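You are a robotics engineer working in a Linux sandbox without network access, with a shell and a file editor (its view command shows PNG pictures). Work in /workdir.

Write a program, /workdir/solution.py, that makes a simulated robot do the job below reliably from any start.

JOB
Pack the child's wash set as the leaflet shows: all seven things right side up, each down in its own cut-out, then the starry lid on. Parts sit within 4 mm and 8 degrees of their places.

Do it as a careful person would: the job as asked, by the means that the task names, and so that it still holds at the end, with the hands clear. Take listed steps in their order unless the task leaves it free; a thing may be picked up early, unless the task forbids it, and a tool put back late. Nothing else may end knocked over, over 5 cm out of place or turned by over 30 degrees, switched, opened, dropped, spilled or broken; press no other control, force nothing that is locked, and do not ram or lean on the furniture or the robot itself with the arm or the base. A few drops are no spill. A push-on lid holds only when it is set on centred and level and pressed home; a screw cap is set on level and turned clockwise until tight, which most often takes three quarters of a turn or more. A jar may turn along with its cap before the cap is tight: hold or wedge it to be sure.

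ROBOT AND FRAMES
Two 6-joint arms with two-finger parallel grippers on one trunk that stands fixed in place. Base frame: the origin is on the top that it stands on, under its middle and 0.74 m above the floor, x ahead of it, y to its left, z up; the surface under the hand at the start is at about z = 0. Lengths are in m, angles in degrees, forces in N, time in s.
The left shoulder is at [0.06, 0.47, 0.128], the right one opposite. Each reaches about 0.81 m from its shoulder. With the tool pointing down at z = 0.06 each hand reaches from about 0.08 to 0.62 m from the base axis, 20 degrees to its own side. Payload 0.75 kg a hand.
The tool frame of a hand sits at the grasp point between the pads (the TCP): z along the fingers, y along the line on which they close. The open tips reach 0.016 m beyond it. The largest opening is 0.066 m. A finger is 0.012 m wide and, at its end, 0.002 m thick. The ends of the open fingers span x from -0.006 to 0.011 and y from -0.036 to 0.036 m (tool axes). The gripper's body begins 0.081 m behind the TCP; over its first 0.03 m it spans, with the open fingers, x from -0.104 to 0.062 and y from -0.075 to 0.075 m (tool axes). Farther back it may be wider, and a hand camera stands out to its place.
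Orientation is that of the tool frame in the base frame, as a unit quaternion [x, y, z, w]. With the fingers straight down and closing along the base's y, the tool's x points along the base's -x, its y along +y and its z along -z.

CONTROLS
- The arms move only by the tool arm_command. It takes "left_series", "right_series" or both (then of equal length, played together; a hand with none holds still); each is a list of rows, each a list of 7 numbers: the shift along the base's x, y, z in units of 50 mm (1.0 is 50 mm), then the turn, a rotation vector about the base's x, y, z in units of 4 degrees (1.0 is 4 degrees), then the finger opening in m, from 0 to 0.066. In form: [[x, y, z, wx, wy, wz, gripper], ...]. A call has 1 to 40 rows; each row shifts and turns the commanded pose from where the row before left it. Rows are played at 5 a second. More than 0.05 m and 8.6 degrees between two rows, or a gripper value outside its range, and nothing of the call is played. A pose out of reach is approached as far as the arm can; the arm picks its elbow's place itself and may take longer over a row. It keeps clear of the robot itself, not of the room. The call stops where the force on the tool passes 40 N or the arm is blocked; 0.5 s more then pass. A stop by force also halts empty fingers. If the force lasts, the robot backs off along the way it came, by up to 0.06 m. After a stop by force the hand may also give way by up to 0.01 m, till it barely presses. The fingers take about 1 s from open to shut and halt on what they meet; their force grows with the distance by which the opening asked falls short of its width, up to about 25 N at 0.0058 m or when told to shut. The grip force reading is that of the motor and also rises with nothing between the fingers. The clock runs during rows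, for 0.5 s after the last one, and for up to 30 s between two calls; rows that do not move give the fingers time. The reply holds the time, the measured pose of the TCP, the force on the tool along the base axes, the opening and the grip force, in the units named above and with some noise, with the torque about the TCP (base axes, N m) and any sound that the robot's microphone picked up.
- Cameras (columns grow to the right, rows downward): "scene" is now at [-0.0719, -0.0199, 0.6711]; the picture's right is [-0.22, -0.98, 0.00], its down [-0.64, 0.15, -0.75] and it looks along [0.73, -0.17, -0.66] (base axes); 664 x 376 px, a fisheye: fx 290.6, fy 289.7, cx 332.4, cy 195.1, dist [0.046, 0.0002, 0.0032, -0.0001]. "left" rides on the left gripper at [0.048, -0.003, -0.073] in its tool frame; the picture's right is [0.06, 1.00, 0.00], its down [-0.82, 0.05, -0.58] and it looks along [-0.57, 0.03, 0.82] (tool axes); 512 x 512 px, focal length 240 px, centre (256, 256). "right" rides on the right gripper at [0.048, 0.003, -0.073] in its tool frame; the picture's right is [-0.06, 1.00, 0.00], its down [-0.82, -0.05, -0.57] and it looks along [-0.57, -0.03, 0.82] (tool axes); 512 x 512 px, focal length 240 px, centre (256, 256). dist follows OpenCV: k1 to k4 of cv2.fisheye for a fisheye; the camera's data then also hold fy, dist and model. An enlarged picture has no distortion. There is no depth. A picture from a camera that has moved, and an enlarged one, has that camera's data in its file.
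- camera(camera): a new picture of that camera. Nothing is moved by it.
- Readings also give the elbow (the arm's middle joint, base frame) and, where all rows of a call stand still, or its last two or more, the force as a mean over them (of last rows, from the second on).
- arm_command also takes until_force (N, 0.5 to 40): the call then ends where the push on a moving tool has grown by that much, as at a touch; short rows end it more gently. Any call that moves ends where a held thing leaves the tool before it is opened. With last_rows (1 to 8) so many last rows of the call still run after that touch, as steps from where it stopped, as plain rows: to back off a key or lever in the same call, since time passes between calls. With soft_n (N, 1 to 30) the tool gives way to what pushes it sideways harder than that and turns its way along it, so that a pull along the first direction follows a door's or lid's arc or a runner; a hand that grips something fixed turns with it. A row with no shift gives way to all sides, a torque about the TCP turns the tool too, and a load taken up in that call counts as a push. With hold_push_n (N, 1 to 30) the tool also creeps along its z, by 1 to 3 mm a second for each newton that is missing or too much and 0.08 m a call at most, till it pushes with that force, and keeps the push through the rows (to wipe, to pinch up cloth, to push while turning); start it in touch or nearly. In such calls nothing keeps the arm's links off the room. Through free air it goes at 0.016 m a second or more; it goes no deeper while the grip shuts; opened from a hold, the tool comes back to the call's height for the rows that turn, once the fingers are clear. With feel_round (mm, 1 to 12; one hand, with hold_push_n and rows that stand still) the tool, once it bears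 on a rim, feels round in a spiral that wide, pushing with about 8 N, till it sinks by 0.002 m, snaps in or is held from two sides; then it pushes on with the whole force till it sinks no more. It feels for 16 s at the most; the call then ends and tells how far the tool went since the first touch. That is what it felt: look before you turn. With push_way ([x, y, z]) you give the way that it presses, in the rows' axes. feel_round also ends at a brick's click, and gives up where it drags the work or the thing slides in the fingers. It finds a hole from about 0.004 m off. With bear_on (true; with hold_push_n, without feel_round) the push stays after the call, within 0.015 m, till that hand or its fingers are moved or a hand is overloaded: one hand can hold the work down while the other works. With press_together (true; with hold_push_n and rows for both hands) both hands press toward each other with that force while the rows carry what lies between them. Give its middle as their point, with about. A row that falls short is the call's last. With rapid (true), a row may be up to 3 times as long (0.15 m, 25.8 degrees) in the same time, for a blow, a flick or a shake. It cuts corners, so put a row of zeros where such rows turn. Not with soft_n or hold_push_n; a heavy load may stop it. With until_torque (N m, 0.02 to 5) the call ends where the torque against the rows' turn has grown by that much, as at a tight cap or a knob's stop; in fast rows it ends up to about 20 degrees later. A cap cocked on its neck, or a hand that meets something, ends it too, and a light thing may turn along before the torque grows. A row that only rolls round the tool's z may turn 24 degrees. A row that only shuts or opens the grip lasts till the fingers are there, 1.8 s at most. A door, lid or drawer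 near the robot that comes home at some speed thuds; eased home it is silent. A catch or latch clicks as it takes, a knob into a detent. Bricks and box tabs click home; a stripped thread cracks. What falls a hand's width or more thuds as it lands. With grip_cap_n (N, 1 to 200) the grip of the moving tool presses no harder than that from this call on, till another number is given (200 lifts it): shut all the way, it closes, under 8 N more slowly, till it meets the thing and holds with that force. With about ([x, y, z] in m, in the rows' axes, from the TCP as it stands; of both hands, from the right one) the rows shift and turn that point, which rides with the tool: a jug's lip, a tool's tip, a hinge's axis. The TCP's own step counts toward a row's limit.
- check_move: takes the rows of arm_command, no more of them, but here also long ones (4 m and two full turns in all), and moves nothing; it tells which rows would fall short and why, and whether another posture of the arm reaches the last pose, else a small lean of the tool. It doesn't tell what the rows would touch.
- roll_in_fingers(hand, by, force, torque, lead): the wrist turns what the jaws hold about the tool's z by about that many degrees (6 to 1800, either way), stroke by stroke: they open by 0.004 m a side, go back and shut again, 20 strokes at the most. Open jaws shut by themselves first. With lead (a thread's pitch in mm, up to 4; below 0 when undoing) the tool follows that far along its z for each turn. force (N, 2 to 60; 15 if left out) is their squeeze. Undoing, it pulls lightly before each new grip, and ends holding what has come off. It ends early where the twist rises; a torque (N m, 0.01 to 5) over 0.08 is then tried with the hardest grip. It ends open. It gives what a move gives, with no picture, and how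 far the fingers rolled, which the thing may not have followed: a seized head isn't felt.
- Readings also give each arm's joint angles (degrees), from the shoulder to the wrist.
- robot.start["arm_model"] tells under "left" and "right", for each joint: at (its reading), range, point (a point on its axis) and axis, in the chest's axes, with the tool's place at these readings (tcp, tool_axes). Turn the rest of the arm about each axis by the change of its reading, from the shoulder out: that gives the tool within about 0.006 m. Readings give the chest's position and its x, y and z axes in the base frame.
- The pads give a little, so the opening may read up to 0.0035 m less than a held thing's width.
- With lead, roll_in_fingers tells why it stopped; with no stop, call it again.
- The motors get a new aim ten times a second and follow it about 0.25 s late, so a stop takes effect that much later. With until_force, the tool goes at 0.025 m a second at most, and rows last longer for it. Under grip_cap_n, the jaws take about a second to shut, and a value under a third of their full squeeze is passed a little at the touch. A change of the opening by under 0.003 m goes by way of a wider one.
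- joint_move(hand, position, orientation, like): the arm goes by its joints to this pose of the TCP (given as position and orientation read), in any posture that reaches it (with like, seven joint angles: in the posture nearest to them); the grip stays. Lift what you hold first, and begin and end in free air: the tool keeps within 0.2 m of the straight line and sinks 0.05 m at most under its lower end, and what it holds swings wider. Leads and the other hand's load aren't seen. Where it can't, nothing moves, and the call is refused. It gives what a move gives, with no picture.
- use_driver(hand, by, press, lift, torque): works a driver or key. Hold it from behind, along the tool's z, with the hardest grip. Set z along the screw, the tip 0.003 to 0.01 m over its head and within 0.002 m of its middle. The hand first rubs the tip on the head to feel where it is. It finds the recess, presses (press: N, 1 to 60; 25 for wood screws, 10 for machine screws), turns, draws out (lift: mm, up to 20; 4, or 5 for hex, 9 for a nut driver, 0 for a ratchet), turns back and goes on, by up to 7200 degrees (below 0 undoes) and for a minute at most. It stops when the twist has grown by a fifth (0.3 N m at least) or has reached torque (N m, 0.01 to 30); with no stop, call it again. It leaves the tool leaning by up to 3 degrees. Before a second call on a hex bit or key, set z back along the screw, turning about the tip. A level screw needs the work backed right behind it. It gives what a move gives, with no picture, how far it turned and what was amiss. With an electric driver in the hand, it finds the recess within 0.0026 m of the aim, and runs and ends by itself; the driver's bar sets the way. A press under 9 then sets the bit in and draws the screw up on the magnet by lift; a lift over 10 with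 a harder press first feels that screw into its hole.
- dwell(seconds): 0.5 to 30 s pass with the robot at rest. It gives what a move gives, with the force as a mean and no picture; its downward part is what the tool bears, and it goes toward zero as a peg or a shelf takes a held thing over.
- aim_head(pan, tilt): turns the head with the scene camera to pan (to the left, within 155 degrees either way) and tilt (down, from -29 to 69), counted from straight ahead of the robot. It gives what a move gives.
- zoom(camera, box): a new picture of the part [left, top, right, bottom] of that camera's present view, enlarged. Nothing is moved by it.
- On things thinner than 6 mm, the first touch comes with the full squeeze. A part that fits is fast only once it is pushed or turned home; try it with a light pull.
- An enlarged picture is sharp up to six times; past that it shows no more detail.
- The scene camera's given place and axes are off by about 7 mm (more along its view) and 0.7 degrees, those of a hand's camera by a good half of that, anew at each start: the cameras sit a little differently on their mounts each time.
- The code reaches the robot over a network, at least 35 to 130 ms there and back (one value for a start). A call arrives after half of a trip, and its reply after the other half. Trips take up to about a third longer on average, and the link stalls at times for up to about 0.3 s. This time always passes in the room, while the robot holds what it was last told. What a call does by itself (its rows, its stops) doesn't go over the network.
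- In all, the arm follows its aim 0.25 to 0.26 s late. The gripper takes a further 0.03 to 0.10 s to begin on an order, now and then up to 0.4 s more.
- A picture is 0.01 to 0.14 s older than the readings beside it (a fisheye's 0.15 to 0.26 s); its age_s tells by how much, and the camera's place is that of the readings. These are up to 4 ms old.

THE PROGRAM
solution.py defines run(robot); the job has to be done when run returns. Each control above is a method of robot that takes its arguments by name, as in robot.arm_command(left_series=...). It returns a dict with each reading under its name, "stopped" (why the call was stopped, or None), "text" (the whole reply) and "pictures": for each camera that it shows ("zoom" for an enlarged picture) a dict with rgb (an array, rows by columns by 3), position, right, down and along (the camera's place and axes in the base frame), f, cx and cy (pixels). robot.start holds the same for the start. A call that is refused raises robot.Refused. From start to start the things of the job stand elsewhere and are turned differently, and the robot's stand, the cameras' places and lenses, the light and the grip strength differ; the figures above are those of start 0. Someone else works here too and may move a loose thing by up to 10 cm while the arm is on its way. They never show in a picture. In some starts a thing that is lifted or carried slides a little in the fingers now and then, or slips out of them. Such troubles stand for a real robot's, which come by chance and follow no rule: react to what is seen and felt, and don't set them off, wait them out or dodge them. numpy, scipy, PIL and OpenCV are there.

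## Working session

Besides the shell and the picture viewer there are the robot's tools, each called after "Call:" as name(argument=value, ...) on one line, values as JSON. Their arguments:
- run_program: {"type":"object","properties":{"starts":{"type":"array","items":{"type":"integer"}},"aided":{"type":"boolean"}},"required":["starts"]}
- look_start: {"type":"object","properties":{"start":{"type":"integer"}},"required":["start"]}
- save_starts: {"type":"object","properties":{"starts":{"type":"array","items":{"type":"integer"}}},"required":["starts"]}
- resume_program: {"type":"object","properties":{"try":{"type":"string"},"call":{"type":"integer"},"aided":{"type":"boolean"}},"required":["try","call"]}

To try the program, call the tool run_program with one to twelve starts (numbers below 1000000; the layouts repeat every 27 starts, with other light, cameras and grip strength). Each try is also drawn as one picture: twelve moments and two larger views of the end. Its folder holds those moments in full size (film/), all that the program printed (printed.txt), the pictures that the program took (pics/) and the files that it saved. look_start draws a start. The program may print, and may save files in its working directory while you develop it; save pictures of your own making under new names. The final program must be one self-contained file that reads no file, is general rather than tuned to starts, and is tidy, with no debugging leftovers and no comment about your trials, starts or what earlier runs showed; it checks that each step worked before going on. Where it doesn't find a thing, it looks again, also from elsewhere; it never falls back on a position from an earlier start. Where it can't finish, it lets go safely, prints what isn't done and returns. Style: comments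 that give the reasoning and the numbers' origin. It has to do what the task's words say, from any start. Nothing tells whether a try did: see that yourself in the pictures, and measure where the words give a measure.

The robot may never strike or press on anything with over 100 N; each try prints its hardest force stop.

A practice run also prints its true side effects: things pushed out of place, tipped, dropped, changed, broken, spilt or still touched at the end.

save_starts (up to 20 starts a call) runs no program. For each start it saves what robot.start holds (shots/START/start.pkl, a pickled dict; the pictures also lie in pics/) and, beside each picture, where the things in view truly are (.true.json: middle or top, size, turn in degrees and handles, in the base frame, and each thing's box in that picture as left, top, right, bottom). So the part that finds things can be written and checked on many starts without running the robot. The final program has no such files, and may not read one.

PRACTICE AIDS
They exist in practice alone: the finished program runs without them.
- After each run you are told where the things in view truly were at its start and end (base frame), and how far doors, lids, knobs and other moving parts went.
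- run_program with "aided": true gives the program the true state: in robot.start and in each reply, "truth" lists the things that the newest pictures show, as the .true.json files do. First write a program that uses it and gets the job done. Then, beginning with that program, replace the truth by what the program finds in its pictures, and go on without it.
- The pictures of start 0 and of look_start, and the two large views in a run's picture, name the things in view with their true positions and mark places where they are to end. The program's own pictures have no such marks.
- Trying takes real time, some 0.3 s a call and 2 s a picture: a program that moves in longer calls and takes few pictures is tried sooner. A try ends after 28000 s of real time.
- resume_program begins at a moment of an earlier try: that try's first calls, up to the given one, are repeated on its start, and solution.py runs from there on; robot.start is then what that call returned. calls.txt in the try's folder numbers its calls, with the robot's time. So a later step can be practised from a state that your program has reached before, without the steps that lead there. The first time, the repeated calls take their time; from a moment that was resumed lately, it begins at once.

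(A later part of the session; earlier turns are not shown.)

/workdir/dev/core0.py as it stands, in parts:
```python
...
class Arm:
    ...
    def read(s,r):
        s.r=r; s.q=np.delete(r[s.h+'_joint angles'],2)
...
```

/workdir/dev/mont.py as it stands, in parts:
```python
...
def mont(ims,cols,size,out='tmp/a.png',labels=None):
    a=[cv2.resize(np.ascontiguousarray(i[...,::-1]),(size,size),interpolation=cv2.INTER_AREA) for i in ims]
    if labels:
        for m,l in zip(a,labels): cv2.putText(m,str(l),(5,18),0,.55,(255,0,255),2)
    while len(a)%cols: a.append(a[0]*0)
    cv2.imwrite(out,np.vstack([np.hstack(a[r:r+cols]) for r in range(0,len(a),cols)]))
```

```bash
cd /workdir && ls -la . src dev tmp runs | head -120 && cat src/10_geom.py src/20_shapes.py src/25_models.py
```

```text
.:
total 44
drwxr-xr-x  9 agent agent 4096 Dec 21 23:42 .
drwxr-xr-x 22 root  root  4096 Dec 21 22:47 ..
drwxr-xr-x  2 agent agent 4096 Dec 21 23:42 dev
drwxr-xr-x  2 agent agent 4096 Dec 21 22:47 pics
drwxr-xr-x 11 agent agent 4096 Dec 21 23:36 runs
drwxr-xr-x 29 agent agent 4096 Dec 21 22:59 shots
-rw-r--r--  1 agent agent 4968 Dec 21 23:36 solution.py
drwxr-xr-x  2 agent agent 4096 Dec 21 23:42 src
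drwxr-xr-x  3 agent agent 4096 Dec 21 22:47 start0
drwxr-xr-x  2 agent agent 4096 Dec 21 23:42 tmp

dev:
total 28
drwxr-xr-x 2 agent agent 4096 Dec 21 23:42 .
drwxr-xr-x 9 agent agent 4096 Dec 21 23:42 ..
-rw-r--r-- 1 agent agent 1307 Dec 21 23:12 base.py
-rw-r--r-- 1 agent agent 2766 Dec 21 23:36 core0.py
-rw-r--r-- 1 agent agent  975 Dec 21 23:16 kin.py
-rw-r--r-- 1 agent agent  616 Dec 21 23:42 lib.py
-rw-r--r-- 1 agent agent  409 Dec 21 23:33 mont.py

runs:
total 44
drwxr-xr-x 11 agent agent 4096 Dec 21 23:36 .
drwxr-xr-x  9 agent agent 4096 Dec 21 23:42 ..
drwxr-xr-x  4 agent agent 4096 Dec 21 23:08 003_start24
drwxr-xr-x  4 agent agent 4096 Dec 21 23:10 004_start24
drwxr-xr-x  4 agent agent 4096 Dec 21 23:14 005_start24
drwxr-xr-x  4 agent agent 4096 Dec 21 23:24 006_start24
drwxr-xr-x  4 agent agent 4096 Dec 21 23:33 007_start18
drwxr-xr-x  4 agent agent 4096 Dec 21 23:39 008_start1
drwxr-xr-x  4 agent agent 4096 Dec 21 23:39 008_start16
drwxr-xr-x  4 agent agent 4096 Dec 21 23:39 008_start20
drwxr-xr-x  4 agent agent 4096 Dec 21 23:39 008_start25

src:
total 36
drwxr-xr-x 2 agent agent 4096 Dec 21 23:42 .
drwxr-xr-x 9 agent agent 4096 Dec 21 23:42 ..
-rw-r--r-- 1 agent agent 3175 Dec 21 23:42 10_geom.py
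-rw-r--r-- 1 agent agent 5182 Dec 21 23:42 20_shapes.py
-rw-r--r-- 1 agent agent 2805 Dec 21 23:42 25_models.py
-rw-r--r-- 1 agent agent 9640 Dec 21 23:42 30_vision.py

tmp:
total 14656
drwxr-xr-x 2 agent agent    4096 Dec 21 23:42 .
drwxr-xr-x 9 agent agent    4096 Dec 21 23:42 ..
-rw-r--r-- 1 agent agent 2583960 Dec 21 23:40 a.png
-rw-r--r-- 1 agent agent     461 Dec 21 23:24 ana.py
-rw-r--r-- 1 agent agent 2681831 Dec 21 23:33 b.png
-rw-r--r-- 1 agent agent    2002 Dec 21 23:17 boxP.pkl
-rw-r--r-- 1 agent agent    7033 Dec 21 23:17 boxfit.py
-rw-r--r-- 1 agent agent   32400 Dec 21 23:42 cal.pkl
-rw-r--r-- 1 agent agent    1830 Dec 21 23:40 col.py
-rw-r--r-- 1 agent agent 3243270 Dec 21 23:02 m0.png
-rw-r--r-- 1 agent agent 3222035 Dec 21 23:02 m1.png
-rw-r--r-- 1 agent agent 3196103 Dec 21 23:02 m2.png
-rw-r--r-- 1 agent agent     830 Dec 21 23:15 rect.py
-rw-r--r-- 1 agent agent    1384 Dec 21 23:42 t1.py
-rw-r--r-- 1 agent agent     903 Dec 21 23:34 top.py
import cv2
import numpy as np
from scipy.spatial.transform import Rotation


# --------------------------------------------------------------------------------------
# Poses: 4 x 4 matrices. Lengths are in mm and angles in degrees throughout.
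# --------------------------------------------------------------------------------------

def pose(place=(0, 0, 0), rx=0.0, ry=0.0, rz=0.0):
    """Turned about x, then y, then z, and put at a place."""
    angles = np.radians([rx, ry, rz])
    (ca, cb, cc), (sa, sb, sc) = np.cos(angles), np.sin(angles)
    return np.array([[cc * cb, cc * sb * sa - sc * ca, cc * sb * ca + sc * sa, place[0]],
                     [sc * cb, sc * sb * sa + cc * ca, sc * sb * ca - cc * sa, place[1]],
                     [-sb, cb * sa, cb * ca, place[2]],
                     [0, 0, 0, 1.0]])


def inverse(T):
    back = np.eye(4)
    back[:3, :3] = T[:3, :3].T
    back[:3, 3] = -T[:3, :3].T @ T[:3, 3]
    return back


def apply(T, points):
    return np.asarray(points) @ T[:3, :3].T + T[:3, 3]


def shifted(T, by):
    moved = T.copy()
    moved[:3, 3] += by
    return moved


def from_step(step):
    """The pose for a step of six numbers: shift, then rotation vector."""
    T = np.eye(4)
    T[:3, :3] = cv2.Rodrigues(np.radians(step[3:6]))[0]
    T[:3, 3] = step[:3]
    return T


def to_step(T):
    return np.r_[T[:3, 3], Rotation.from_matrix(T[:3, :3]).as_rotvec(degrees=True)]


def yaw_of(T):
    return np.degrees(np.arctan2(T[1, 0], T[0, 0]))


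def tilt_of(T):
    return np.degrees(np.arccos(np.clip(T[2, 2], -1, 1)))


def wrap(angle):
    return (angle + 180) % 360 - 180


def unit(v):
    return v / (np.linalg.norm(v, axis=-1, keepdims=True) + 1e-12)


def rectangle(length, width, x=0.0, y=0.0):
    return np.array([[-1, -1], [1, -1], [1, 1], [-1, 1]]) * [length / 2, width / 2] + [x, y]


def circle(diameter, x=0.0, y=0.0, sides=32):
    """A polygon whose flats lie on the circle."""
    a = (np.arange(sides) + 0.5) * 2 * np.pi / sides
    return np.c_[np.cos(a), np.sin(a)] * diameter / 2 / np.cos(np.pi / sides) + [x, y]


def mirrored(half):
    """The outline of which the half with y < 0 is given, from -x to +x."""
    half = np.array(half, float)
    return np.vstack([half, half[::-1] * [1, -1]])


def at_height(outline, z):
    return np.c_[outline, np.full(len(outline), float(z))]


def side_normals(outline):
    """Outward normals of the sides of an anticlockwise outline."""
    along = unit(np.roll(outline, -1, 0) - outline)
    return np.c_[along[:, 1], -along[:, 0]]


def grown(outline, by):
    after = side_normals(outline)
    before = np.roll(after, 1, 0)
    return outline + by * (after + before) / (1 + (after * before).sum(1))[:, None]


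def sample_lines(starts, ends, spacing):
    """Points spread over straight lines, their directions, and the line that each is on."""
    counts = np.maximum(1, (np.linalg.norm(ends - starts, axis=1) / spacing).astype(int))
    line = np.repeat(np.arange(len(starts)), counts)
    part = np.concatenate([(np.arange(n) + 1) / (n + 1) for n in counts])[:, None]
    return starts[line] + (ends - starts)[line] * part, unit(ends - starts)[line], line


# --------------------------------------------------------------------------------------
# Shapes. Each is known to the cameras by the borders of its own colour. A border is given
# as points, the directions along it, and the directions in which the colour ends.
# --------------------------------------------------------------------------------------

class Solid:
    """An upright convex prism with rounded edges, in the thing's colour or not."""

    def __init__(self, outline, low, high, rounding=0.0, coloured=True, spacing=2.5):
        self.outline, self.low, self.high = outline, low, high
        self.rounding, self.coloured = rounding, coloured
        self.corners = np.vstack([at_height(outline, low), at_height(outline, high)])
        core, n = grown(outline, -rounding), len(outline)
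        foot, top = at_height(core, low + rounding), at_height(core, high - rounding)
        self.normals = np.vstack([at_height(side_normals(outline), 0), [0, 0, -1], [0, 0, 1]])
        self.offsets = np.r_[(self.normals[:n, :2] * outline).sum(1), -low, high]
        side = np.arange(n)
        faces = np.c_[np.r_[side, side, side], np.r_[[n] * n, [n + 1] * n, np.roll(side, 1)]]
        self.points, self.along, line = sample_lines(
            np.vstack([foot, top, foot]),
            np.vstack([np.roll(foot, -1, 0), np.roll(top, -1, 0), top]), spacing)
        self.faces = faces[line]

    def silhouette(self, eye):
        """The edges between a face that the eye sees and one that it doesn't."""
        seen = (self.normals @ eye > self.offsets - self.rounding)[self.faces]
        on = seen[:, 0] != seen[:, 1]
        points, along = self.points[on], self.along[on]
        out = unit(np.cross(along, points - eye))
        out *= np.sign((out * self.normals[self.faces[on]].sum(1)).sum(1))[:, None]
        return points + self.rounding * out, along, out

    def covers(self, points, eye, margin=0.0):
        """Which of the points lie behind this solid as the eye sees them."""
        start = points @ self.normals.T - self.offsets - margin
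        rate = (eye - points) @ self.normals.T
        cut = -start / np.where(abs(rate) < 1e-9, 1e-9, rate)
        enter = np.where(rate < 0, cut, 0).max(1)
        leave = np.where(rate >= 0, cut, 1).min(1)
        return np.maximum(enter, 0) < np.minimum(leave, 1)


def flat_border(outline, z, spacing, closed=True):
    """The border along a level outline that has the colour on its left."""
    corners = at_height(outline, z)
    count = len(corners) - (not closed)
    points, along, _ = sample_lines(corners[:count], np.roll(corners, -1, 0)[:count], spacing)
    return points, along, np.cross(along, [0, 0, 1.0])


def joined(borders):
    return tuple(np.vstack(column) for column in zip(*borders))


def some(border, keep):
    return tuple(column[keep] for column in border)


class Thing:
    """A thing made of solids, with its origin under its middle and its length along x.

    prints: borders on its top. blanks: (outline, z) of areas there that lack its colour.
    plain: a test for the points of its silhouette that do show the colour's border.
    """

    def __init__(self, name, colour, solids, prints=(), blanks=(), plain=None, turns=1):
        self.name, self.colour, self.solids = name, colour, solids
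        self.prints, self.blanks, self.plain = list(prints), blanks, plain
        self.turns = turns          # how often in a full turn it fits its place; 0 if round
        self.corners = np.vstack([solid.corners for solid in solids])
        self.top = max(solid.high for solid in solids if solid.coloured)
        self.radius = np.linalg.norm(self.corners[:, :2], axis=1).max()

    def borders(self, eye):
        found = []
        for solid in self.solids:
            border = solid.silhouette(eye)
            if solid.coloured:
                if self.plain:
                    border = some(border, self.plain(border[0]))
                for other in self.solids:
                    if other is not solid:
                        border = some(border, ~other.covers(border[0], eye, -0.3))
                found.append(border)
            else:                   # a pale part shows where it stands before the colour
                beyond = eye + (border[0] + 2 * border[2] - eye) * 3
                backed = self.solids[0].covers(beyond, eye)
                backed &= ~self.solids[0].covers(border[0], eye, 0.5)
                for other in self.solids[1:]:
                    if other is not solid:
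                        backed &= ~other.covers(beyond, eye)
                found.append(some((border[0], border[1], -border[2]), backed))
        if eye[2] > self.top + 10:
            found += self.prints
        return joined(found)

    def patches(self, eye):
        """Convex patches, back to front, that make its picture: (corners, coloured)."""
        solids = sorted(self.solids, key=lambda s: -np.linalg.norm(s.corners.mean(0) - eye))
        patches = [(solid.corners, solid.coloured) for solid in solids]
        if eye[2] > self.top + 10:
            patches += [(at_height(outline, z), False) for outline, z in self.blanks]
        return patches


class Box:
    """The box: 266 x 201 x 48 with 3 mm walls; its insert lies between 5 and 15 mm up."""

    name, colour, turns = 'box', 'teal', 1
    FLOOR, INSERT, RIM = 5.0, 15.0, 48.0
    OUTER, INNER = rectangle(266, 201), rectangle(260, 195)

    def __init__(self, cut_outs):
        self.cut_outs = cut_outs        # name: outline, for those that are still empty
        self.solids = [Solid(self.OUTER, 0, self.RIM, spacing=5)]
        self.corners, self.top, self.radius = self.solids[0].corners, self.INSERT, 167.0
        self.lips = {name: (flat_border(outline, self.INSERT, 3), flat_border(outline, self.FLOOR, 3))
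                     for name, outline in cut_outs.items()}
        self.seam = flat_border(self.INNER[::-1], self.INSERT, 5)
        self.rim = flat_border(self.INNER[::-1], self.RIM, 5)

    def borders(self, eye):
        def passes(border, z, outline):
            """Whether the line of sight to each point is inside the outline at that height."""
            points = border[0]
            crossing = points + (eye - points) * (z - points[:, 2:]) / (eye[2] - points[:, 2:])
            outline = outline.astype(np.float32)
            return np.array([cv2.pointPolygonTest(outline, (x, y), True) > 0.7 for x, y, _ in crossing])

        # A cut-out's teal floor ends at the lip on the near side, at the wall's foot on the far.
        within = [self.seam]
        for name, outline in self.cut_outs.items():
            lip, foot = self.lips[name]
            within += [some(lip, passes(lip, self.FLOOR, outline)),
                       some(foot, passes(foot, self.INSERT, outline))]
        within = joined(within)
        return joined([some(within, passes(within, self.RIM, self.INNER)),
                       some(self.rim, passes(self.rim, self.INSERT, grown(self.INNER, -2))),
                       self.solids[0].silhouette(eye)])

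    def patches(self, eye):
        patches = [(self.corners, True), (at_height(self.INNER, self.INSERT), False)]
        patches += [(at_height(grown(outline, -2), 10), True) for outline in self.cut_outs.values()]
        for corner, following in zip(self.OUTER, np.roll(self.OUTER, -1, 0)):
            wall = np.array([corner, following])
            patches.append((np.vstack([at_height(wall, self.INSERT), at_height(wall, self.RIM)]), True))
        return patches


CUT_OUTS = {'toothbrush carton': rectangle(163, 25, -33, 67), 'balm tin': circle(37, 94, 63, 16),
            'tooth gel carton': rectangle(111, 33, -60, 14),
            'shampoo': mirrored([(-49.5, -21.5), (29.5, -21.5), (29.5, -13.5), (49.5, -13.5)]) + [64, 6],
            'soap carton': rectangle(65, 47, -82, -52), 'cream tin': circle(51, -3, -52, 16),
            'bath boat': mirrored([(-32.5, -19.5), (11.5, -19.5), (32.5, -4.8)]) + [77, -55]}
```

```bash
cd /workdir && cat src/30_vision.py dev/lib.py dev/mont.py tmp/t1.py
```

```text
# --------------------------------------------------------------------------------------
# Seeing
# --------------------------------------------------------------------------------------

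# Hue, its half range, and the usual saturation, once the beige table is made neutral.
COLOURS = {'red': (2, 15, 0.7), 'orange': (28, 14, 0.7), 'yellow': (52, 15, 0.75),
           'green': (120, 45, 0.5), 'teal': (191, 20, 0.62), 'blue': (225, 18, 0.68),
           'purple': (264, 22, 0.58), 'pink': (320, 28, 0.26)}
EDGE_NOISE = 0.8    # px for one point; one alone is good to 0.2, but neighbours err alike


def camera_pose(data):
    T = np.eye(4)
    u, _, vt = np.linalg.svd(np.array([data['right'], data['down'], data['along']]).T)
    T[:3, :3] = u @ vt
    T[:3, 3] = 1000 * np.asarray(data['position'])
    return T


class Picture:
    """A pinhole picture, the place it was taken from, and what is known to hide parts of it."""

    def __init__(self, data, place, gain):
        self.rgb = data['rgb'].astype(np.float32) * np.float32(gain)
        self.place, self.f = place, data['f']
        self.centre = np.array([data['cx'], data['cy']]) - 0.5
        self.size = np.array(self.rgb.shape[1::-1])
        self.hidden = np.zeros(self.rgb.shape[:2], np.uint8)
        self.hsv = cv2.cvtColor(self.rgb, cv2.COLOR_RGB2HSV)
        self.maps = {}

    def project(self, points):
        local = apply(inverse(self.place), points)
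        return local[..., :2] / np.maximum(local[..., 2:], 1.0) * self.f + self.centre

    def on_plane(self, pixels, z):
        rays = np.c_[(np.atleast_2d(pixels) - self.centre) / self.f, np.ones(len(pixels))]
        rays = rays @ self.place[:3, :3].T
        eye = self.place[:3, 3]
        return eye + rays * ((z - eye[2]) / np.minimum(rays[:, 2], -0.05))[:, None]

    def colour(self, name):
        """How strongly each pixel has the colour: 0 for none, about 1 for the usual."""
        if name not in self.maps:
            hue, saturation, value = cv2.split(self.hsv)
            if name == 'dark':
                strength = np.clip(1.5 - value / (0.55 * np.percentile(value, 85)), 0, 1)
            else:
                middle, spread, usual = COLOURS[name]
                near = np.clip(2.5 - 2 * abs(wrap(hue - middle)) / spread, 0, 1)
                chroma = saturation * value / (value + 12)      # black has no hue to trust
                strength = near * np.maximum(chroma - 0.04, 0) / usual
            self.maps[name] = strength.astype(np.float32)
        return self.maps[name]

    def cover(self, points, margin=3):
        """A mask of the convex body with these corners."""
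        mask = np.zeros_like(self.hidden)
        hull = cv2.convexHull(np.clip(self.project(points), -9000, 9000).astype(np.int32))
        cv2.fillConvexPoly(mask, hull, 1)
        if margin:
            cv2.polylines(mask, [hull], True, 1, 2 * margin)
        return mask


def pick_pixels(image, pixels, outside=0.0):
    pixels = pixels.astype(np.float32)
    return cv2.remap(image, pixels[..., 0], pixels[..., 1], cv2.INTER_LINEAR,
                     borderMode=cv2.BORDER_CONSTANT, borderValue=outside)


def find_borders(picture, colour, pixels, normals, reach):
    """Looks along each normal for the end of the colour: (offsets in px, which were found)."""
    width = int(np.clip(reach, 4, 12))                  # of the two windows, in half pixels
    offsets = np.arange(-2 * reach - width - 5, 2 * reach + width + 6) / 2
    lines = pixels[:, None] + offsets[:, None] * normals[:, None]
    aside = normals[:, None, ::-1] * [1, -1]
    strength = sum(pick_pixels(picture.colour(colour), lines + k * aside) for k in (-1, 0, 1)) / 3
    total = np.cumsum(strength, 1)
    at = np.arange(width + 5, len(offsets) - width - 5)
    inside = (total[:, at - 2] - total[:, at - 2 - width]) / width
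    outside = (total[:, at + 1 + width] - total[:, at + 1]) / width
    step = (inside - outside) / (inside + 0.25)         # relative, as glare pales the colour
    best = np.argmax(step - 0.2 * abs(offsets[at]) / reach, 1)
    rows = np.arange(len(best))
    found = step[rows, best] > 0.4
    # The colour's strength isn't linear in the pixels, so the fine place comes from the
    # steepest change between the two sides' own colours.
    near = at[best][:, None] + np.arange(-5, 6)
    rgb = sum(pick_pixels(picture.rgb, lines[rows[:, None], near] + k * aside) for k in (-1, 0, 1))
    change = rgb[:, -2] - rgb[:, 1]
    slope = ((rgb[:, 2:] - rgb[:, :-2]) * change[:, None]).sum(2)
    peak = slope.max(1)
    found &= peak > 0.3 * (change ** 2).sum(1)          # the rim of a glare is soft
    weight = np.maximum(slope - 0.4 * peak[:, None], 0) + 1e-6
    return (weight * offsets[near[:, 1:-1]]).sum(1) / weight.sum(1), found


class Fit:
    """A fitted pose, its uncertainty in its own axes, and how well the picture bears it out."""

    def __init__(self, place, covariance, hits, share):
        self.place, self.covariance, self.hits, self.share = place, covariance, hits, share


def fit(shape, picture, guess, spread, reaches=(10, 6, 4, 3, 3), hidden=None, start=None):
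    """Moves a shape till its borders lie on the picture's. spread: how far off the guess may be."""
    hidden = picture.hidden if hidden is None else picture.hidden | hidden
    stiffness = np.zeros((7, 7))
    spread = np.asarray(spread, float)
    stiffness[:6, :6] = np.linalg.inv(spread) if spread.ndim == 2 else np.diag(spread ** -2)
    stiffness[6, 6] = 0.3 ** -2         # the seventh unknown: px by which the colour spreads
    place, bloom = guess if start is None else start, 0.0
    for reach in reaches:
        view = inverse(picture.place) @ place
        points, along, out = shape.borders(inverse(view)[:3, 3])
        pixels = picture.project(apply(place, points))
        normals = unit(picture.project(apply(place, points + 0.1 * along)) - pixels)[:, ::-1] * [1, -1]
        outward = picture.project(apply(place, points + 0.1 * out)) - pixels
        normals *= np.sign((normals * outward).sum(1))[:, None]
        shown = ((pixels > 6) & (pixels < picture.size - 7)).all(1) & (apply(view, points)[:, 2] > 15)
        shown[shown] = hidden[tuple(pixels[shown].round().astype(int).T[::-1])] == 0
        if shown.sum() < 8:
            return Fit(guess, np.linalg.inv(stiffness)[:6, :6], 0, 0.0)
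        points, pixels, normals = points[shown], pixels[shown], normals[shown]
        offsets, found = find_borders(picture, shape.colour, pixels, normals, reach)
        seen = pixels + offsets[:, None] * normals
        for scale in (reach / 2, reach / 3, reach / 5):
            view = inverse(picture.place) @ place
            local = apply(view, points)
            flat = local[:, :2] / local[:, 2:]
            miss = ((seen - flat * picture.f - picture.centre) * normals).sum(1) - bloom
            pull = (np.c_[normals, -(normals * flat).sum(1)] * picture.f / local[:, 2:]) @ view[:3, :3]
            slopes = np.c_[pull, np.radians(np.cross(points, pull)), np.ones(len(pull))]
            weight = found / (1 + (miss / scale) ** 2) ** 2 / max(EDGE_NOISE, scale) ** 2
            information = slopes.T @ (slopes * weight[:, None]) + stiffness
            strain = np.r_[to_step(inverse(guess) @ place), bloom]
            step = np.linalg.solve(information, slopes.T @ (weight * miss) - stiffness @ strain)
            place, bloom = place @ from_step(step), bloom + step[6]
    hits = found & (abs(miss - slopes @ step) < 1.0)
    if getattr(picture, 'draw', None) is not None: picture.draw.append((pixels, seen, found, hits, bloom, miss - slopes @ step, points))  #DBG
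    return Fit(place, np.linalg.inv(information)[:6, :6], int(hits.sum()), hits.mean())


def match(shape, picture, near, reach, yaws, hidden=None):
    """Slides and turns a shape over a level plane: [(score up to 1, pose)], the best first.

    near gives its height and lie. The picture is first redrawn as seen from straight above,
    so that one template serves for every place.
    """
    cell = max(1.5, shape.radius / 55)
    middle = apply(near, shape.corners.mean(0))
    level, eye = apply(near, shape.corners)[:, 2].max() - shape.corners[:, 2].max() + shape.top, picture.place[:3, 3]
    half = int((shape.radius + 35) / cell)
    span = np.arange(-half - int(reach / cell), half + int(reach / cell) + 1) * cell
    grid = np.stack(np.broadcast_arrays(middle[0] + span, middle[1] + span[:, None], level), -1)
    known = 1 - (picture.hidden if hidden is None else picture.hidden | hidden)
    above = pick_pixels(known * np.clip(picture.colour(shape.colour) * 5 - 1.6, -1, 1), picture.project(grid))
    results = []
    for yaw in yaws:
        place = pose(middle, rz=yaw) @ shifted(near, -middle)
        coloured, body = np.zeros((2, 2 * half + 1, 2 * half + 1), np.uint8)
        for corners, has_colour in shape.patches(apply(inverse(place), eye)):
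            rays = apply(place, corners) - eye
            flat = (eye + rays * (level - eye[2]) / rays[:, 2:] - middle)[:, :2] / cell + half
            hull = cv2.convexHull((flat * 16).astype(np.int32))
            cv2.fillConvexPoly(coloured, hull, int(has_colour), shift=4)
            cv2.fillConvexPoly(body, hull, 1, shift=4)
        bare = cv2.dilate(body, np.ones((7, 7), np.uint8)) - coloured
        template = np.float32(coloured / max(coloured.sum(), 1) - bare / bare.sum()) / 2
        _, score, _, at = cv2.minMaxLoc(cv2.matchTemplate(above, template, cv2.TM_CCORR))
        results.append((score, shifted(place, [span[at[0] + half], span[at[1] + half], 0])))
    return sorted(results, key=lambda result: -result[0])
import glob,pickle,sys,time
for f in sorted(glob.glob('/workdir/src/[1-8]*.py')): exec(compile(open(f).read(),f,'exec'))
np.set_printoptions(precision=2,suppress=True,linewidth=200)
sys.path.insert(0,'/workdir/dev')
from mont import mont
def overlay(p,scale=1):
    im=cv2.resize(np.clip(p.rgb,0,255).astype('u1'),None,fx=scale,fy=scale)
    for px,seen,found,hits,*_ in p.draw:
        for a,b,f,h in zip(px,seen,found,hits):
            q=tuple((((b if h else a)+.5)*scale*16-8).astype(int).tolist())
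            cv2.circle(im,q,20,(0,255,0) if h else (255,0,0) if f else (0,0,255),-1,cv2.LINE_AA,4)
    return im
import cv2,numpy as np
def mont(ims,cols,size,out='tmp/a.png',labels=None):
    a=[cv2.resize(np.ascontiguousarray(i[...,::-1]),(size,size),interpolation=cv2.INTER_AREA) for i in ims]
    if labels:
        for m,l in zip(a,labels): cv2.putText(m,str(l),(5,18),0,.55,(255,0,255),2)
    while len(a)%cols: a.append(a[0]*0)
    cv2.imwrite(out,np.vstack([np.hstack(a[r:r+cols]) for r in range(0,len(a),cols)]))
exec(open('dev/lib.py').read())
import core0
box=Box(CUT_OUTS); out={}
for s in (1,16,25,20):
    T,log=pickle.load(open(f'runs/008_start{s}/log.pkl','rb'))
    t=T['wash set box']; B=pose(np.r_[t['centre'][:2],0]*1e3,rz=t['yaw'])
    g=np.array([.92,1,1.22])
    p=Picture(log[2][4],camera_pose(log[2][4]),g); t0=time.time()
    m=match(box,p,pose(B[:3,3]),40,range(0,360,5)); t1=time.time(); F=fit(box,p,m[0][1],[10,10,10,2,2,3]); 
    print(s,'scene',round(m[0][0],2),F.hits,round(F.share,2),to_step(inverse(B)@F.place),np.sqrt(np.diag(F.covariance)),round(t1-t0,2),round(time.time()-t1,2))
    for tag,h,r,c,d in log:
        if tag!='box': continue
        p=Picture(d,camera_pose(d),g); side=1 if h=='left' else -1
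        p.hidden=cv2.dilate(((p.rgb.max(2)<70)&(p.colour('teal')<.2)).astype('u1'),np.ones((5,5))); p.hidden[:190]=0
        m=match(box,p,B,35,range(-9,10,3)); F=fit(box,p,m[0][1],[15,15,15,5,5,5],(25,18,12,8,5,3,3))
        Tr=np.eye(4); Tr[:3,:3]=Rotation.from_quat(r[h+'_orientation']).as_matrix(); Tr[:3,3]=np.array(r[h+'_position'])*1e3
        Tt=B@inverse(F.place)@Tr; q=np.delete(r[h+'_joint angles'],2)
        out.setdefault((s,h),[]).append((q,Tr,Tt,F.share,c))
        print(' ',h[0],'%.2f %3d %.2f'%(m[0][0],F.hits,F.share),q.round(0),'dp',(Tt-Tr)[:3,3].round(1),'rot',to_step(Tt@inverse(Tr))[3:].round(1))
pickle.dump(out,open('tmp/cal.pkl','wb'))
```

```bash
cd /workdir && cat dev/core0.py; echo -------; sed -n 1,400p solution.py | tail -n +1 | head -300
```

```text
import numpy as np, cv2, pickle, time
from scipy.spatial.transform import Rotation
np.set_printoptions(precision=4,suppress=True,linewidth=200)
def pose(p=(0,0,0), rx=0., ry=0., rz=0.):
    T=np.eye(4); a,b,c=np.radians([rx,ry,rz]); ca,sa,cb,sb,cc,sc=np.cos(a),np.sin(a),np.cos(b),np.sin(b),np.cos(c),np.sin(c)
    T[:3,:3]=[[cc*cb,cc*sb*sa-sc*ca,cc*sb*ca+sc*sa],[sc*cb,sc*sb*sa+cc*ca,sc*sb*ca-cc*sa],[-sb,cb*sa,cb*ca]]; T[:3,3]=p; return T
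def tool(p,yaw,lean=0): return pose(p,0,180-lean,yaw)
def wrap(a): return (a+180)%360-180
UP=np.hypot(.06,.3); KINK=np.degrees(np.arctan2(.06,.3))
def fk(side,q):
    T=pose((.06,side*.47,.128),0,q[1],-side*q[0])@pose((.06,0,.3),0,q[2])@pose((0,0,.3),0,q[4],-side*q[3])@pose((0,0,.1998),rz=-side*q[5]); return T
def ik(side,T):
    w=T[:3,3]-.1998*T[:3,2]-[.06,side*.47,.128]; az=np.degrees(np.arctan2(w[1],w[0])); r=np.hypot(w[0],w[1]); d=np.linalg.norm(w)
    c=(d*d-UP*UP-.09)/(2*UP*.3)
    if abs(c)>=1: return None
    b=np.arccos(c); q1=np.degrees(np.arctan2(r,w[2])-np.arctan2(.3*np.sin(b),UP+.3*c))-KINK; q2=np.degrees(b)+KINK
    M=pose(ry=q1+q2,rz=az)[:3,:3].T@T[:3,:3]
    return np.array([-side*az,q1,q2,-side*np.degrees(np.arctan2(M[1,2],M[0,2])),np.degrees(np.arccos(np.clip(M[2,2],-1,1))),-side*np.degrees(np.arctan2(M[2,1],-M[2,0]))])
class Arm:
    def __init__(s,robot,h):
        s.robot=robot; s.h=h; s.side=1 if h=='left' else -1; s.read(robot.start); s.c=s.q.copy(); s.g=.066
    def read(s,r):
        s.r=r; s.q=np.delete(r[s.h+'_joint angles'],2)
    def play(s,qs,**kw):
        rows=[]; A=fk(s.side,s.c)
        for q in qs:
            B=fk(s.side,q); rows.append([*map(float,(B[:3,3]-A[:3,3])/.05),*map(float,Rotation.from_matrix(B[:3,:3]@A[:3,:3].T).as_rotvec(degrees=True)/4),s.g]); A=B
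        for i in range(0,len(rows),40):
            r=s.robot.arm_command(**{s.h+'_series':rows[i:i+40]},**kw); s.read(r)
            if r['stopped']: print(r['stopped']); s.c=s.q.copy(); return r
        s.c=np.array(qs[-1]); return r
    def go(s,T,hold=0):
        q=ik(s.side,T)
        if q is None or q[2]<30 or abs(q[5])>172: return False
        z0=fk(s.side,s.c)[2,3]; P=[fk(s.side,s.c+(q-s.c)*t) for t in np.linspace(0,1,9)]
        n=int(8*max(max(np.linalg.norm(b[:3,3]-a[:3,3])/.04,np.degrees(Rotation.from_matrix(b[:3,:3]@a[:3,:3].T).magnitude())/8) for a,b in zip(P,P[1:])))+1
        qs=[]
        for t in np.arange(1,n+1)/n:
            qq=s.c+(q-s.c)*t; B=fk(s.side,qq); B[2,3]=z0+(T[2,3]-z0)*t; k=ik(s.side,B); qs.append(qq if k is None else k)
        s.play(qs+[q]*hold); return True
    def sync(s,T):
        r=s.robot.joint_move(hand=s.h,position=list(map(float,T[:3,3])),orientation=list(map(float,Rotation.from_matrix(T[:3,:3]).as_quat()))); s.read(r); s.c=ik(s.side,T); return r
-------
import numpy as np, cv2, pickle, time
from scipy.spatial.transform import Rotation
np.set_printoptions(precision=4,suppress=True,linewidth=200)
def pose(p=(0,0,0), rx=0., ry=0., rz=0.):
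    T=np.eye(4); a,b,c=np.radians([rx,ry,rz]); ca,sa,cb,sb,cc,sc=np.cos(a),np.sin(a),np.cos(b),np.sin(b),np.cos(c),np.sin(c)
    T[:3,:3]=[[cc*cb,cc*sb*sa-sc*ca,cc*sb*ca+sc*sa],[sc*cb,sc*sb*sa+cc*ca,sc*sb*ca-cc*sa],[-sb,cb*sa,cb*ca]]; T[:3,3]=p; return T
def tool(p,yaw,lean=0): return pose(p,0,180-lean,yaw)
def wrap(a): return (a+180)%360-180
UP=np.hypot(.06,.3); KINK=np.degrees(np.arctan2(.06,.3))
def fk(side,q):
    T=pose((.06,side*.47,.128),0,q[1],-side*q[0])@pose((.06,0,.3),0,q[2])@pose((0,0,.3),0,q[4],-side*q[3])@pose((0,0,.1998),rz=-side*q[5]); return T
def ik(side,T):
    w=T[:3,3]-.1998*T[:3,2]-[.06,side*.47,.128]; az=np.degrees(np.arctan2(w[1],w[0])); r=np.hypot(w[0],w[1]); d=np.linalg.norm(w)
    c=(d*d-UP*UP-.09)/(2*UP*.3)
    if abs(c)>=1: return None
    b=np.arccos(c); q1=np.degrees(np.arctan2(r,w[2])-np.arctan2(.3*np.sin(b),UP+.3*c))-KINK; q2=np.degrees(b)+KINK
    M=pose(ry=q1+q2,rz=az)[:3,:3].T@T[:3,:3]
    return np.array([-side*az,q1,q2,-side*np.degrees(np.arctan2(M[1,2],M[0,2])),np.degrees(np.arccos(np.clip(M[2,2],-1,1))),-side*np.degrees(np.arctan2(M[2,1],-M[2,0]))])
class Arm:
    def __init__(s,robot,h):
        s.robot=robot; s.h=h; s.side=1 if h=='left' else -1; s.read(robot.start); s.c=s.q.copy(); s.g=.066
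    def read(s,r):
        s.r=r; s.q=np.delete(r[s.h+'_joint angles'],2)
    def play(s,qs,**kw):
        rows=[]; A=fk(s.side,s.c)
        for q in qs:
            B=fk(s.side,q); rows.append([*map(float,(B[:3,3]-A[:3,3])/.05),*map(float,Rotation.from_matrix(B[:3,:3]@A[:3,:3].T).as_rotvec(degrees=True)/4),s.g]); A=B
        for i in range(0,len(rows),40):
            r=s.robot.arm_command(**{s.h+'_series':rows[i:i+40]},**kw); s.read(r)
            if r['stopped']: print(r['stopped']); s.c=s.q.copy(); return r
        s.c=np.array(qs[-1]); return r
    def go(s,T,hold=0):
        q=ik(s.side,T)
        if q is None or q[2]<30 or abs(q[5])>172: return False
        z0=fk(s.side,s.c)[2,3]; P=[fk(s.side,s.c+(q-s.c)*t) for t in np.linspace(0,1,9)]
        n=int(8*max(max(np.linalg.norm(b[:3,3]-a[:3,3])/.04,np.degrees(Rotation.from_matrix(b[:3,:3]@a[:3,:3].T).magnitude())/8) for a,b in zip(P,P[1:])))+1
        qs=[]
        for t in np.arange(1,n+1)/n:
            qq=s.c+(q-s.c)*t; B=fk(s.side,qq); B[2,3]=z0+(T[2,3]-z0)*t; k=ik(s.side,B); qs.append(qq if k is None else k)
        s.play(qs+[q]*hold); return True
    def sync(s,T):
        r=s.robot.joint_move(hand=s.h,position=list(map(float,T[:3,3])),orientation=list(map(float,Rotation.from_matrix(T[:3,:3]).as_quat()))); s.read(r); s.c=ik(s.side,T); return r
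def run(robot):
    log=[]
    L=Arm(robot,'left'); Rr=Arm(robot,'right')
    PARK={L:tool([.3,.38,.3],0),Rr:tool([.3,-.42,.3],0)}
    print(robot.check_move(left_series=[[0,0,1,0,0,0,.066]])['text'])
    print(robot.check_move(left_series=[[0,-6,-3,0,0,0,.066],[-5,0,0,0,0,0,.066],[0,0,0,0,0,50,.066]]))
    for A in (L,Rr):
        A.go(PARK[A]); print(A.q-A.c); r=A.sync(PARK[A]); print(A.q-A.c,r['time_s'],r['stopped'])
    robot.aim_head(pan=5,tilt=55)
    r=robot.camera(camera='scene'); T={t['name']:t for t in r['truth']}; log.append(('scene',None,None,None,r['pictures']['scene']))
    for b in ([130,80,400,350],[270,80,540,350]): log.append(('sceneZ',None,None,None,robot.zoom(camera='scene',box=b)['pictures']['zoom']))
    def shot(tag,A,zoom=None):
        r=robot.camera(camera=A.h) if zoom is None else robot.zoom(camera=A.h,box=zoom)
        log.append((tag,A.h,A.r,A.c.copy(),list(r['pictures'].values())[0]))
    for A in (L,Rr):
        for g in (.02,.04,.066):
            A.g=g; A.play([A.c]*4); shot('finger',A,[136,120,376,360])
    def az(A,c): return np.degrees(np.arctan2(c[1]-A.side*.47,c[0]-.06))
    for n,t in T.items():
        if t['size'][0]>.2 or 'column' in n: continue
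        c=np.array(t['centre']); a=az(L,c)
        for dy,z in ((-80,.085),(10,.075)):
            for lean in (0,20):
                if L.go(tool(np.r_[c[:2],z],a+dy,lean)): shot(n,L,[106,0,406,300]); break
    for A in (L,Rr):
        c=np.array(T['wash set box']['centre']); a=az(A,c); u=pose(rz=a)[:3,0]; v=pose(rz=a)[:3,1]
        for d,dy,z,lean in ((-.06*u,0,.15,0),(-.15*u,-20,.25,20),(-.07*u+.1*v*A.side,60,.12,0),(-.08*u-.1*v*A.side,-60,.12,0),(-.06*u,-150,.16,-15),(.0*u,0,.13,30),(-.25*u,0,.15,20),(-.08*u,100,.16,0)):
            if A.go(tool(np.r_[c[:2],z]+d,a+dy,lean)): shot('box',A)
        if A is Rr:
            c=np.array(T['starry lid']['centre']); a=az(A,c)
            for dy,z,lean in ((100,.1,0),(30,.25,-20),(-40,.14,0)):
                if A.go(tool(np.r_[c[:2],z],a+dy,lean)): shot('lid',A)
            if A.go(tool(np.r_[c[:2],.1]-.16*pose(rz=a+90)[:3,0],a+90,25)): shot('lid',A,[106,50,406,350])
        A.go(PARK[A])
    pickle.dump((T,log),open('log.pkl','wb'))
```

View /workdir/start0/pics/000_scene.png

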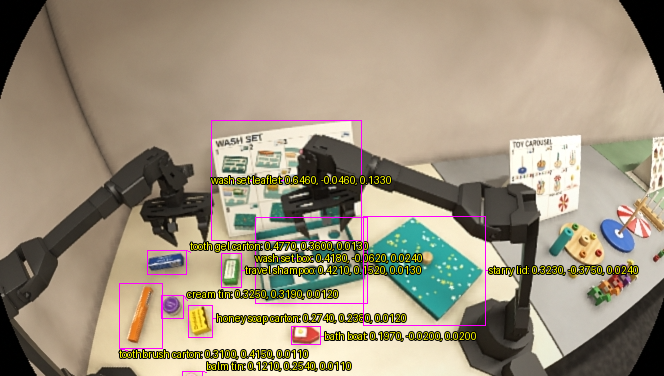

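```bash
cd /workdir && cat > tmp/v1.py <<'E'
exec(open('dev/lib.py').read())
ims=[];lab=[]
for s in (1,16,25,20):
    T,log=pickle.load(open(f'runs/008_start{s}/log.pkl','rb'))
    ims+=[log[1][4]['rgb'],log[2][4]['rgb']]
mont(ims,4,480)
ims=[]
T,log=pickle.load(open(f'runs/008_start20/log.pkl','rb'))
for l in log:
    if l[0] not in('scene','sceneZ','box'): ims.append(l[4]['rgb']); lab.append(l[0])
mont(ims,6,320,'tmp/b.png',lab)
print(T)
E
python3 tmp/t1.py >/dev/null 2>&1 & python3 tmp/v1.py
```

```text
{'wash set box': {'name': 'wash set box', 'centre': [0.262, -0.032, 0.024], 'size': [0.266, 0.201, 0.048], 'yaw': -6.0, 'tilt': 0, 'foot_top_z': [0.0, 0.048]}, 'toothbrush carton': {'name': 'toothbrush carton', 'centre': [0.221, 0.148, 0.011], 'size': [0.16, 0.022, 0.022], 'yaw': 12.0, 'tilt': 0, 'foot_top_z': [0.0, 0.022]}, 'balm tin': {'name': 'balm tin', 'centre': [0.185, 0.22, 0.011], 'size': [0.034, 0.034, 0.022], 'yaw': -132.0, 'tilt': 0, 'foot_top_z': [0.0, 0.022]}, 'tooth gel carton': {'name': 'tooth gel carton', 'centre': [0.327, 0.334, 0.013], 'size': [0.108, 0.03, 0.026], 'yaw': 87.0, 'tilt': 0, 'foot_top_z': [0.0, 0.026]}, 'travel shampoo': {'name': 'travel shampoo', 'centre': [0.381, 0.184, 0.013], 'size': [0.096, 0.04, 0.026], 'yaw': -100.0, 'tilt': 0, 'foot_top_z': [0.0, 0.026]}, 'honey soap carton': {'name': 'honey soap carton', 'centre': [0.498, 0.257, 0.012], 'size': [0.062, 0.044, 0.024], 'yaw': 180.0, 'tilt': 0, 'foot_top_z': [0.0, 0.024]}, 'cream tin': {'name': 'cream tin', 'centre': [0.076, 0.231, 0.012], 'size': [0.048, 0.048, 0.024], 'yaw': -95.0, 'tilt': 0, 'foot_top_z': [0.0, 0.024]}, 'bath boat': {'name': 'bath boat', 'centre': [0.47, 0.026, 0.02], 'size': [0.062, 0.036, 0.039], 'yaw': 23.0, 'tilt': 0, 'foot_top_z': [0.0, 0.039]}, 'starry lid':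 {'name': 'starry lid', 'centre': [0.286, -0.343, 0.024], 'size': [0.275, 0.21, 0.047], 'yaw': 124.0, 'tilt': 0, 'foot_top_z': [0.0, 0.047]}}
```

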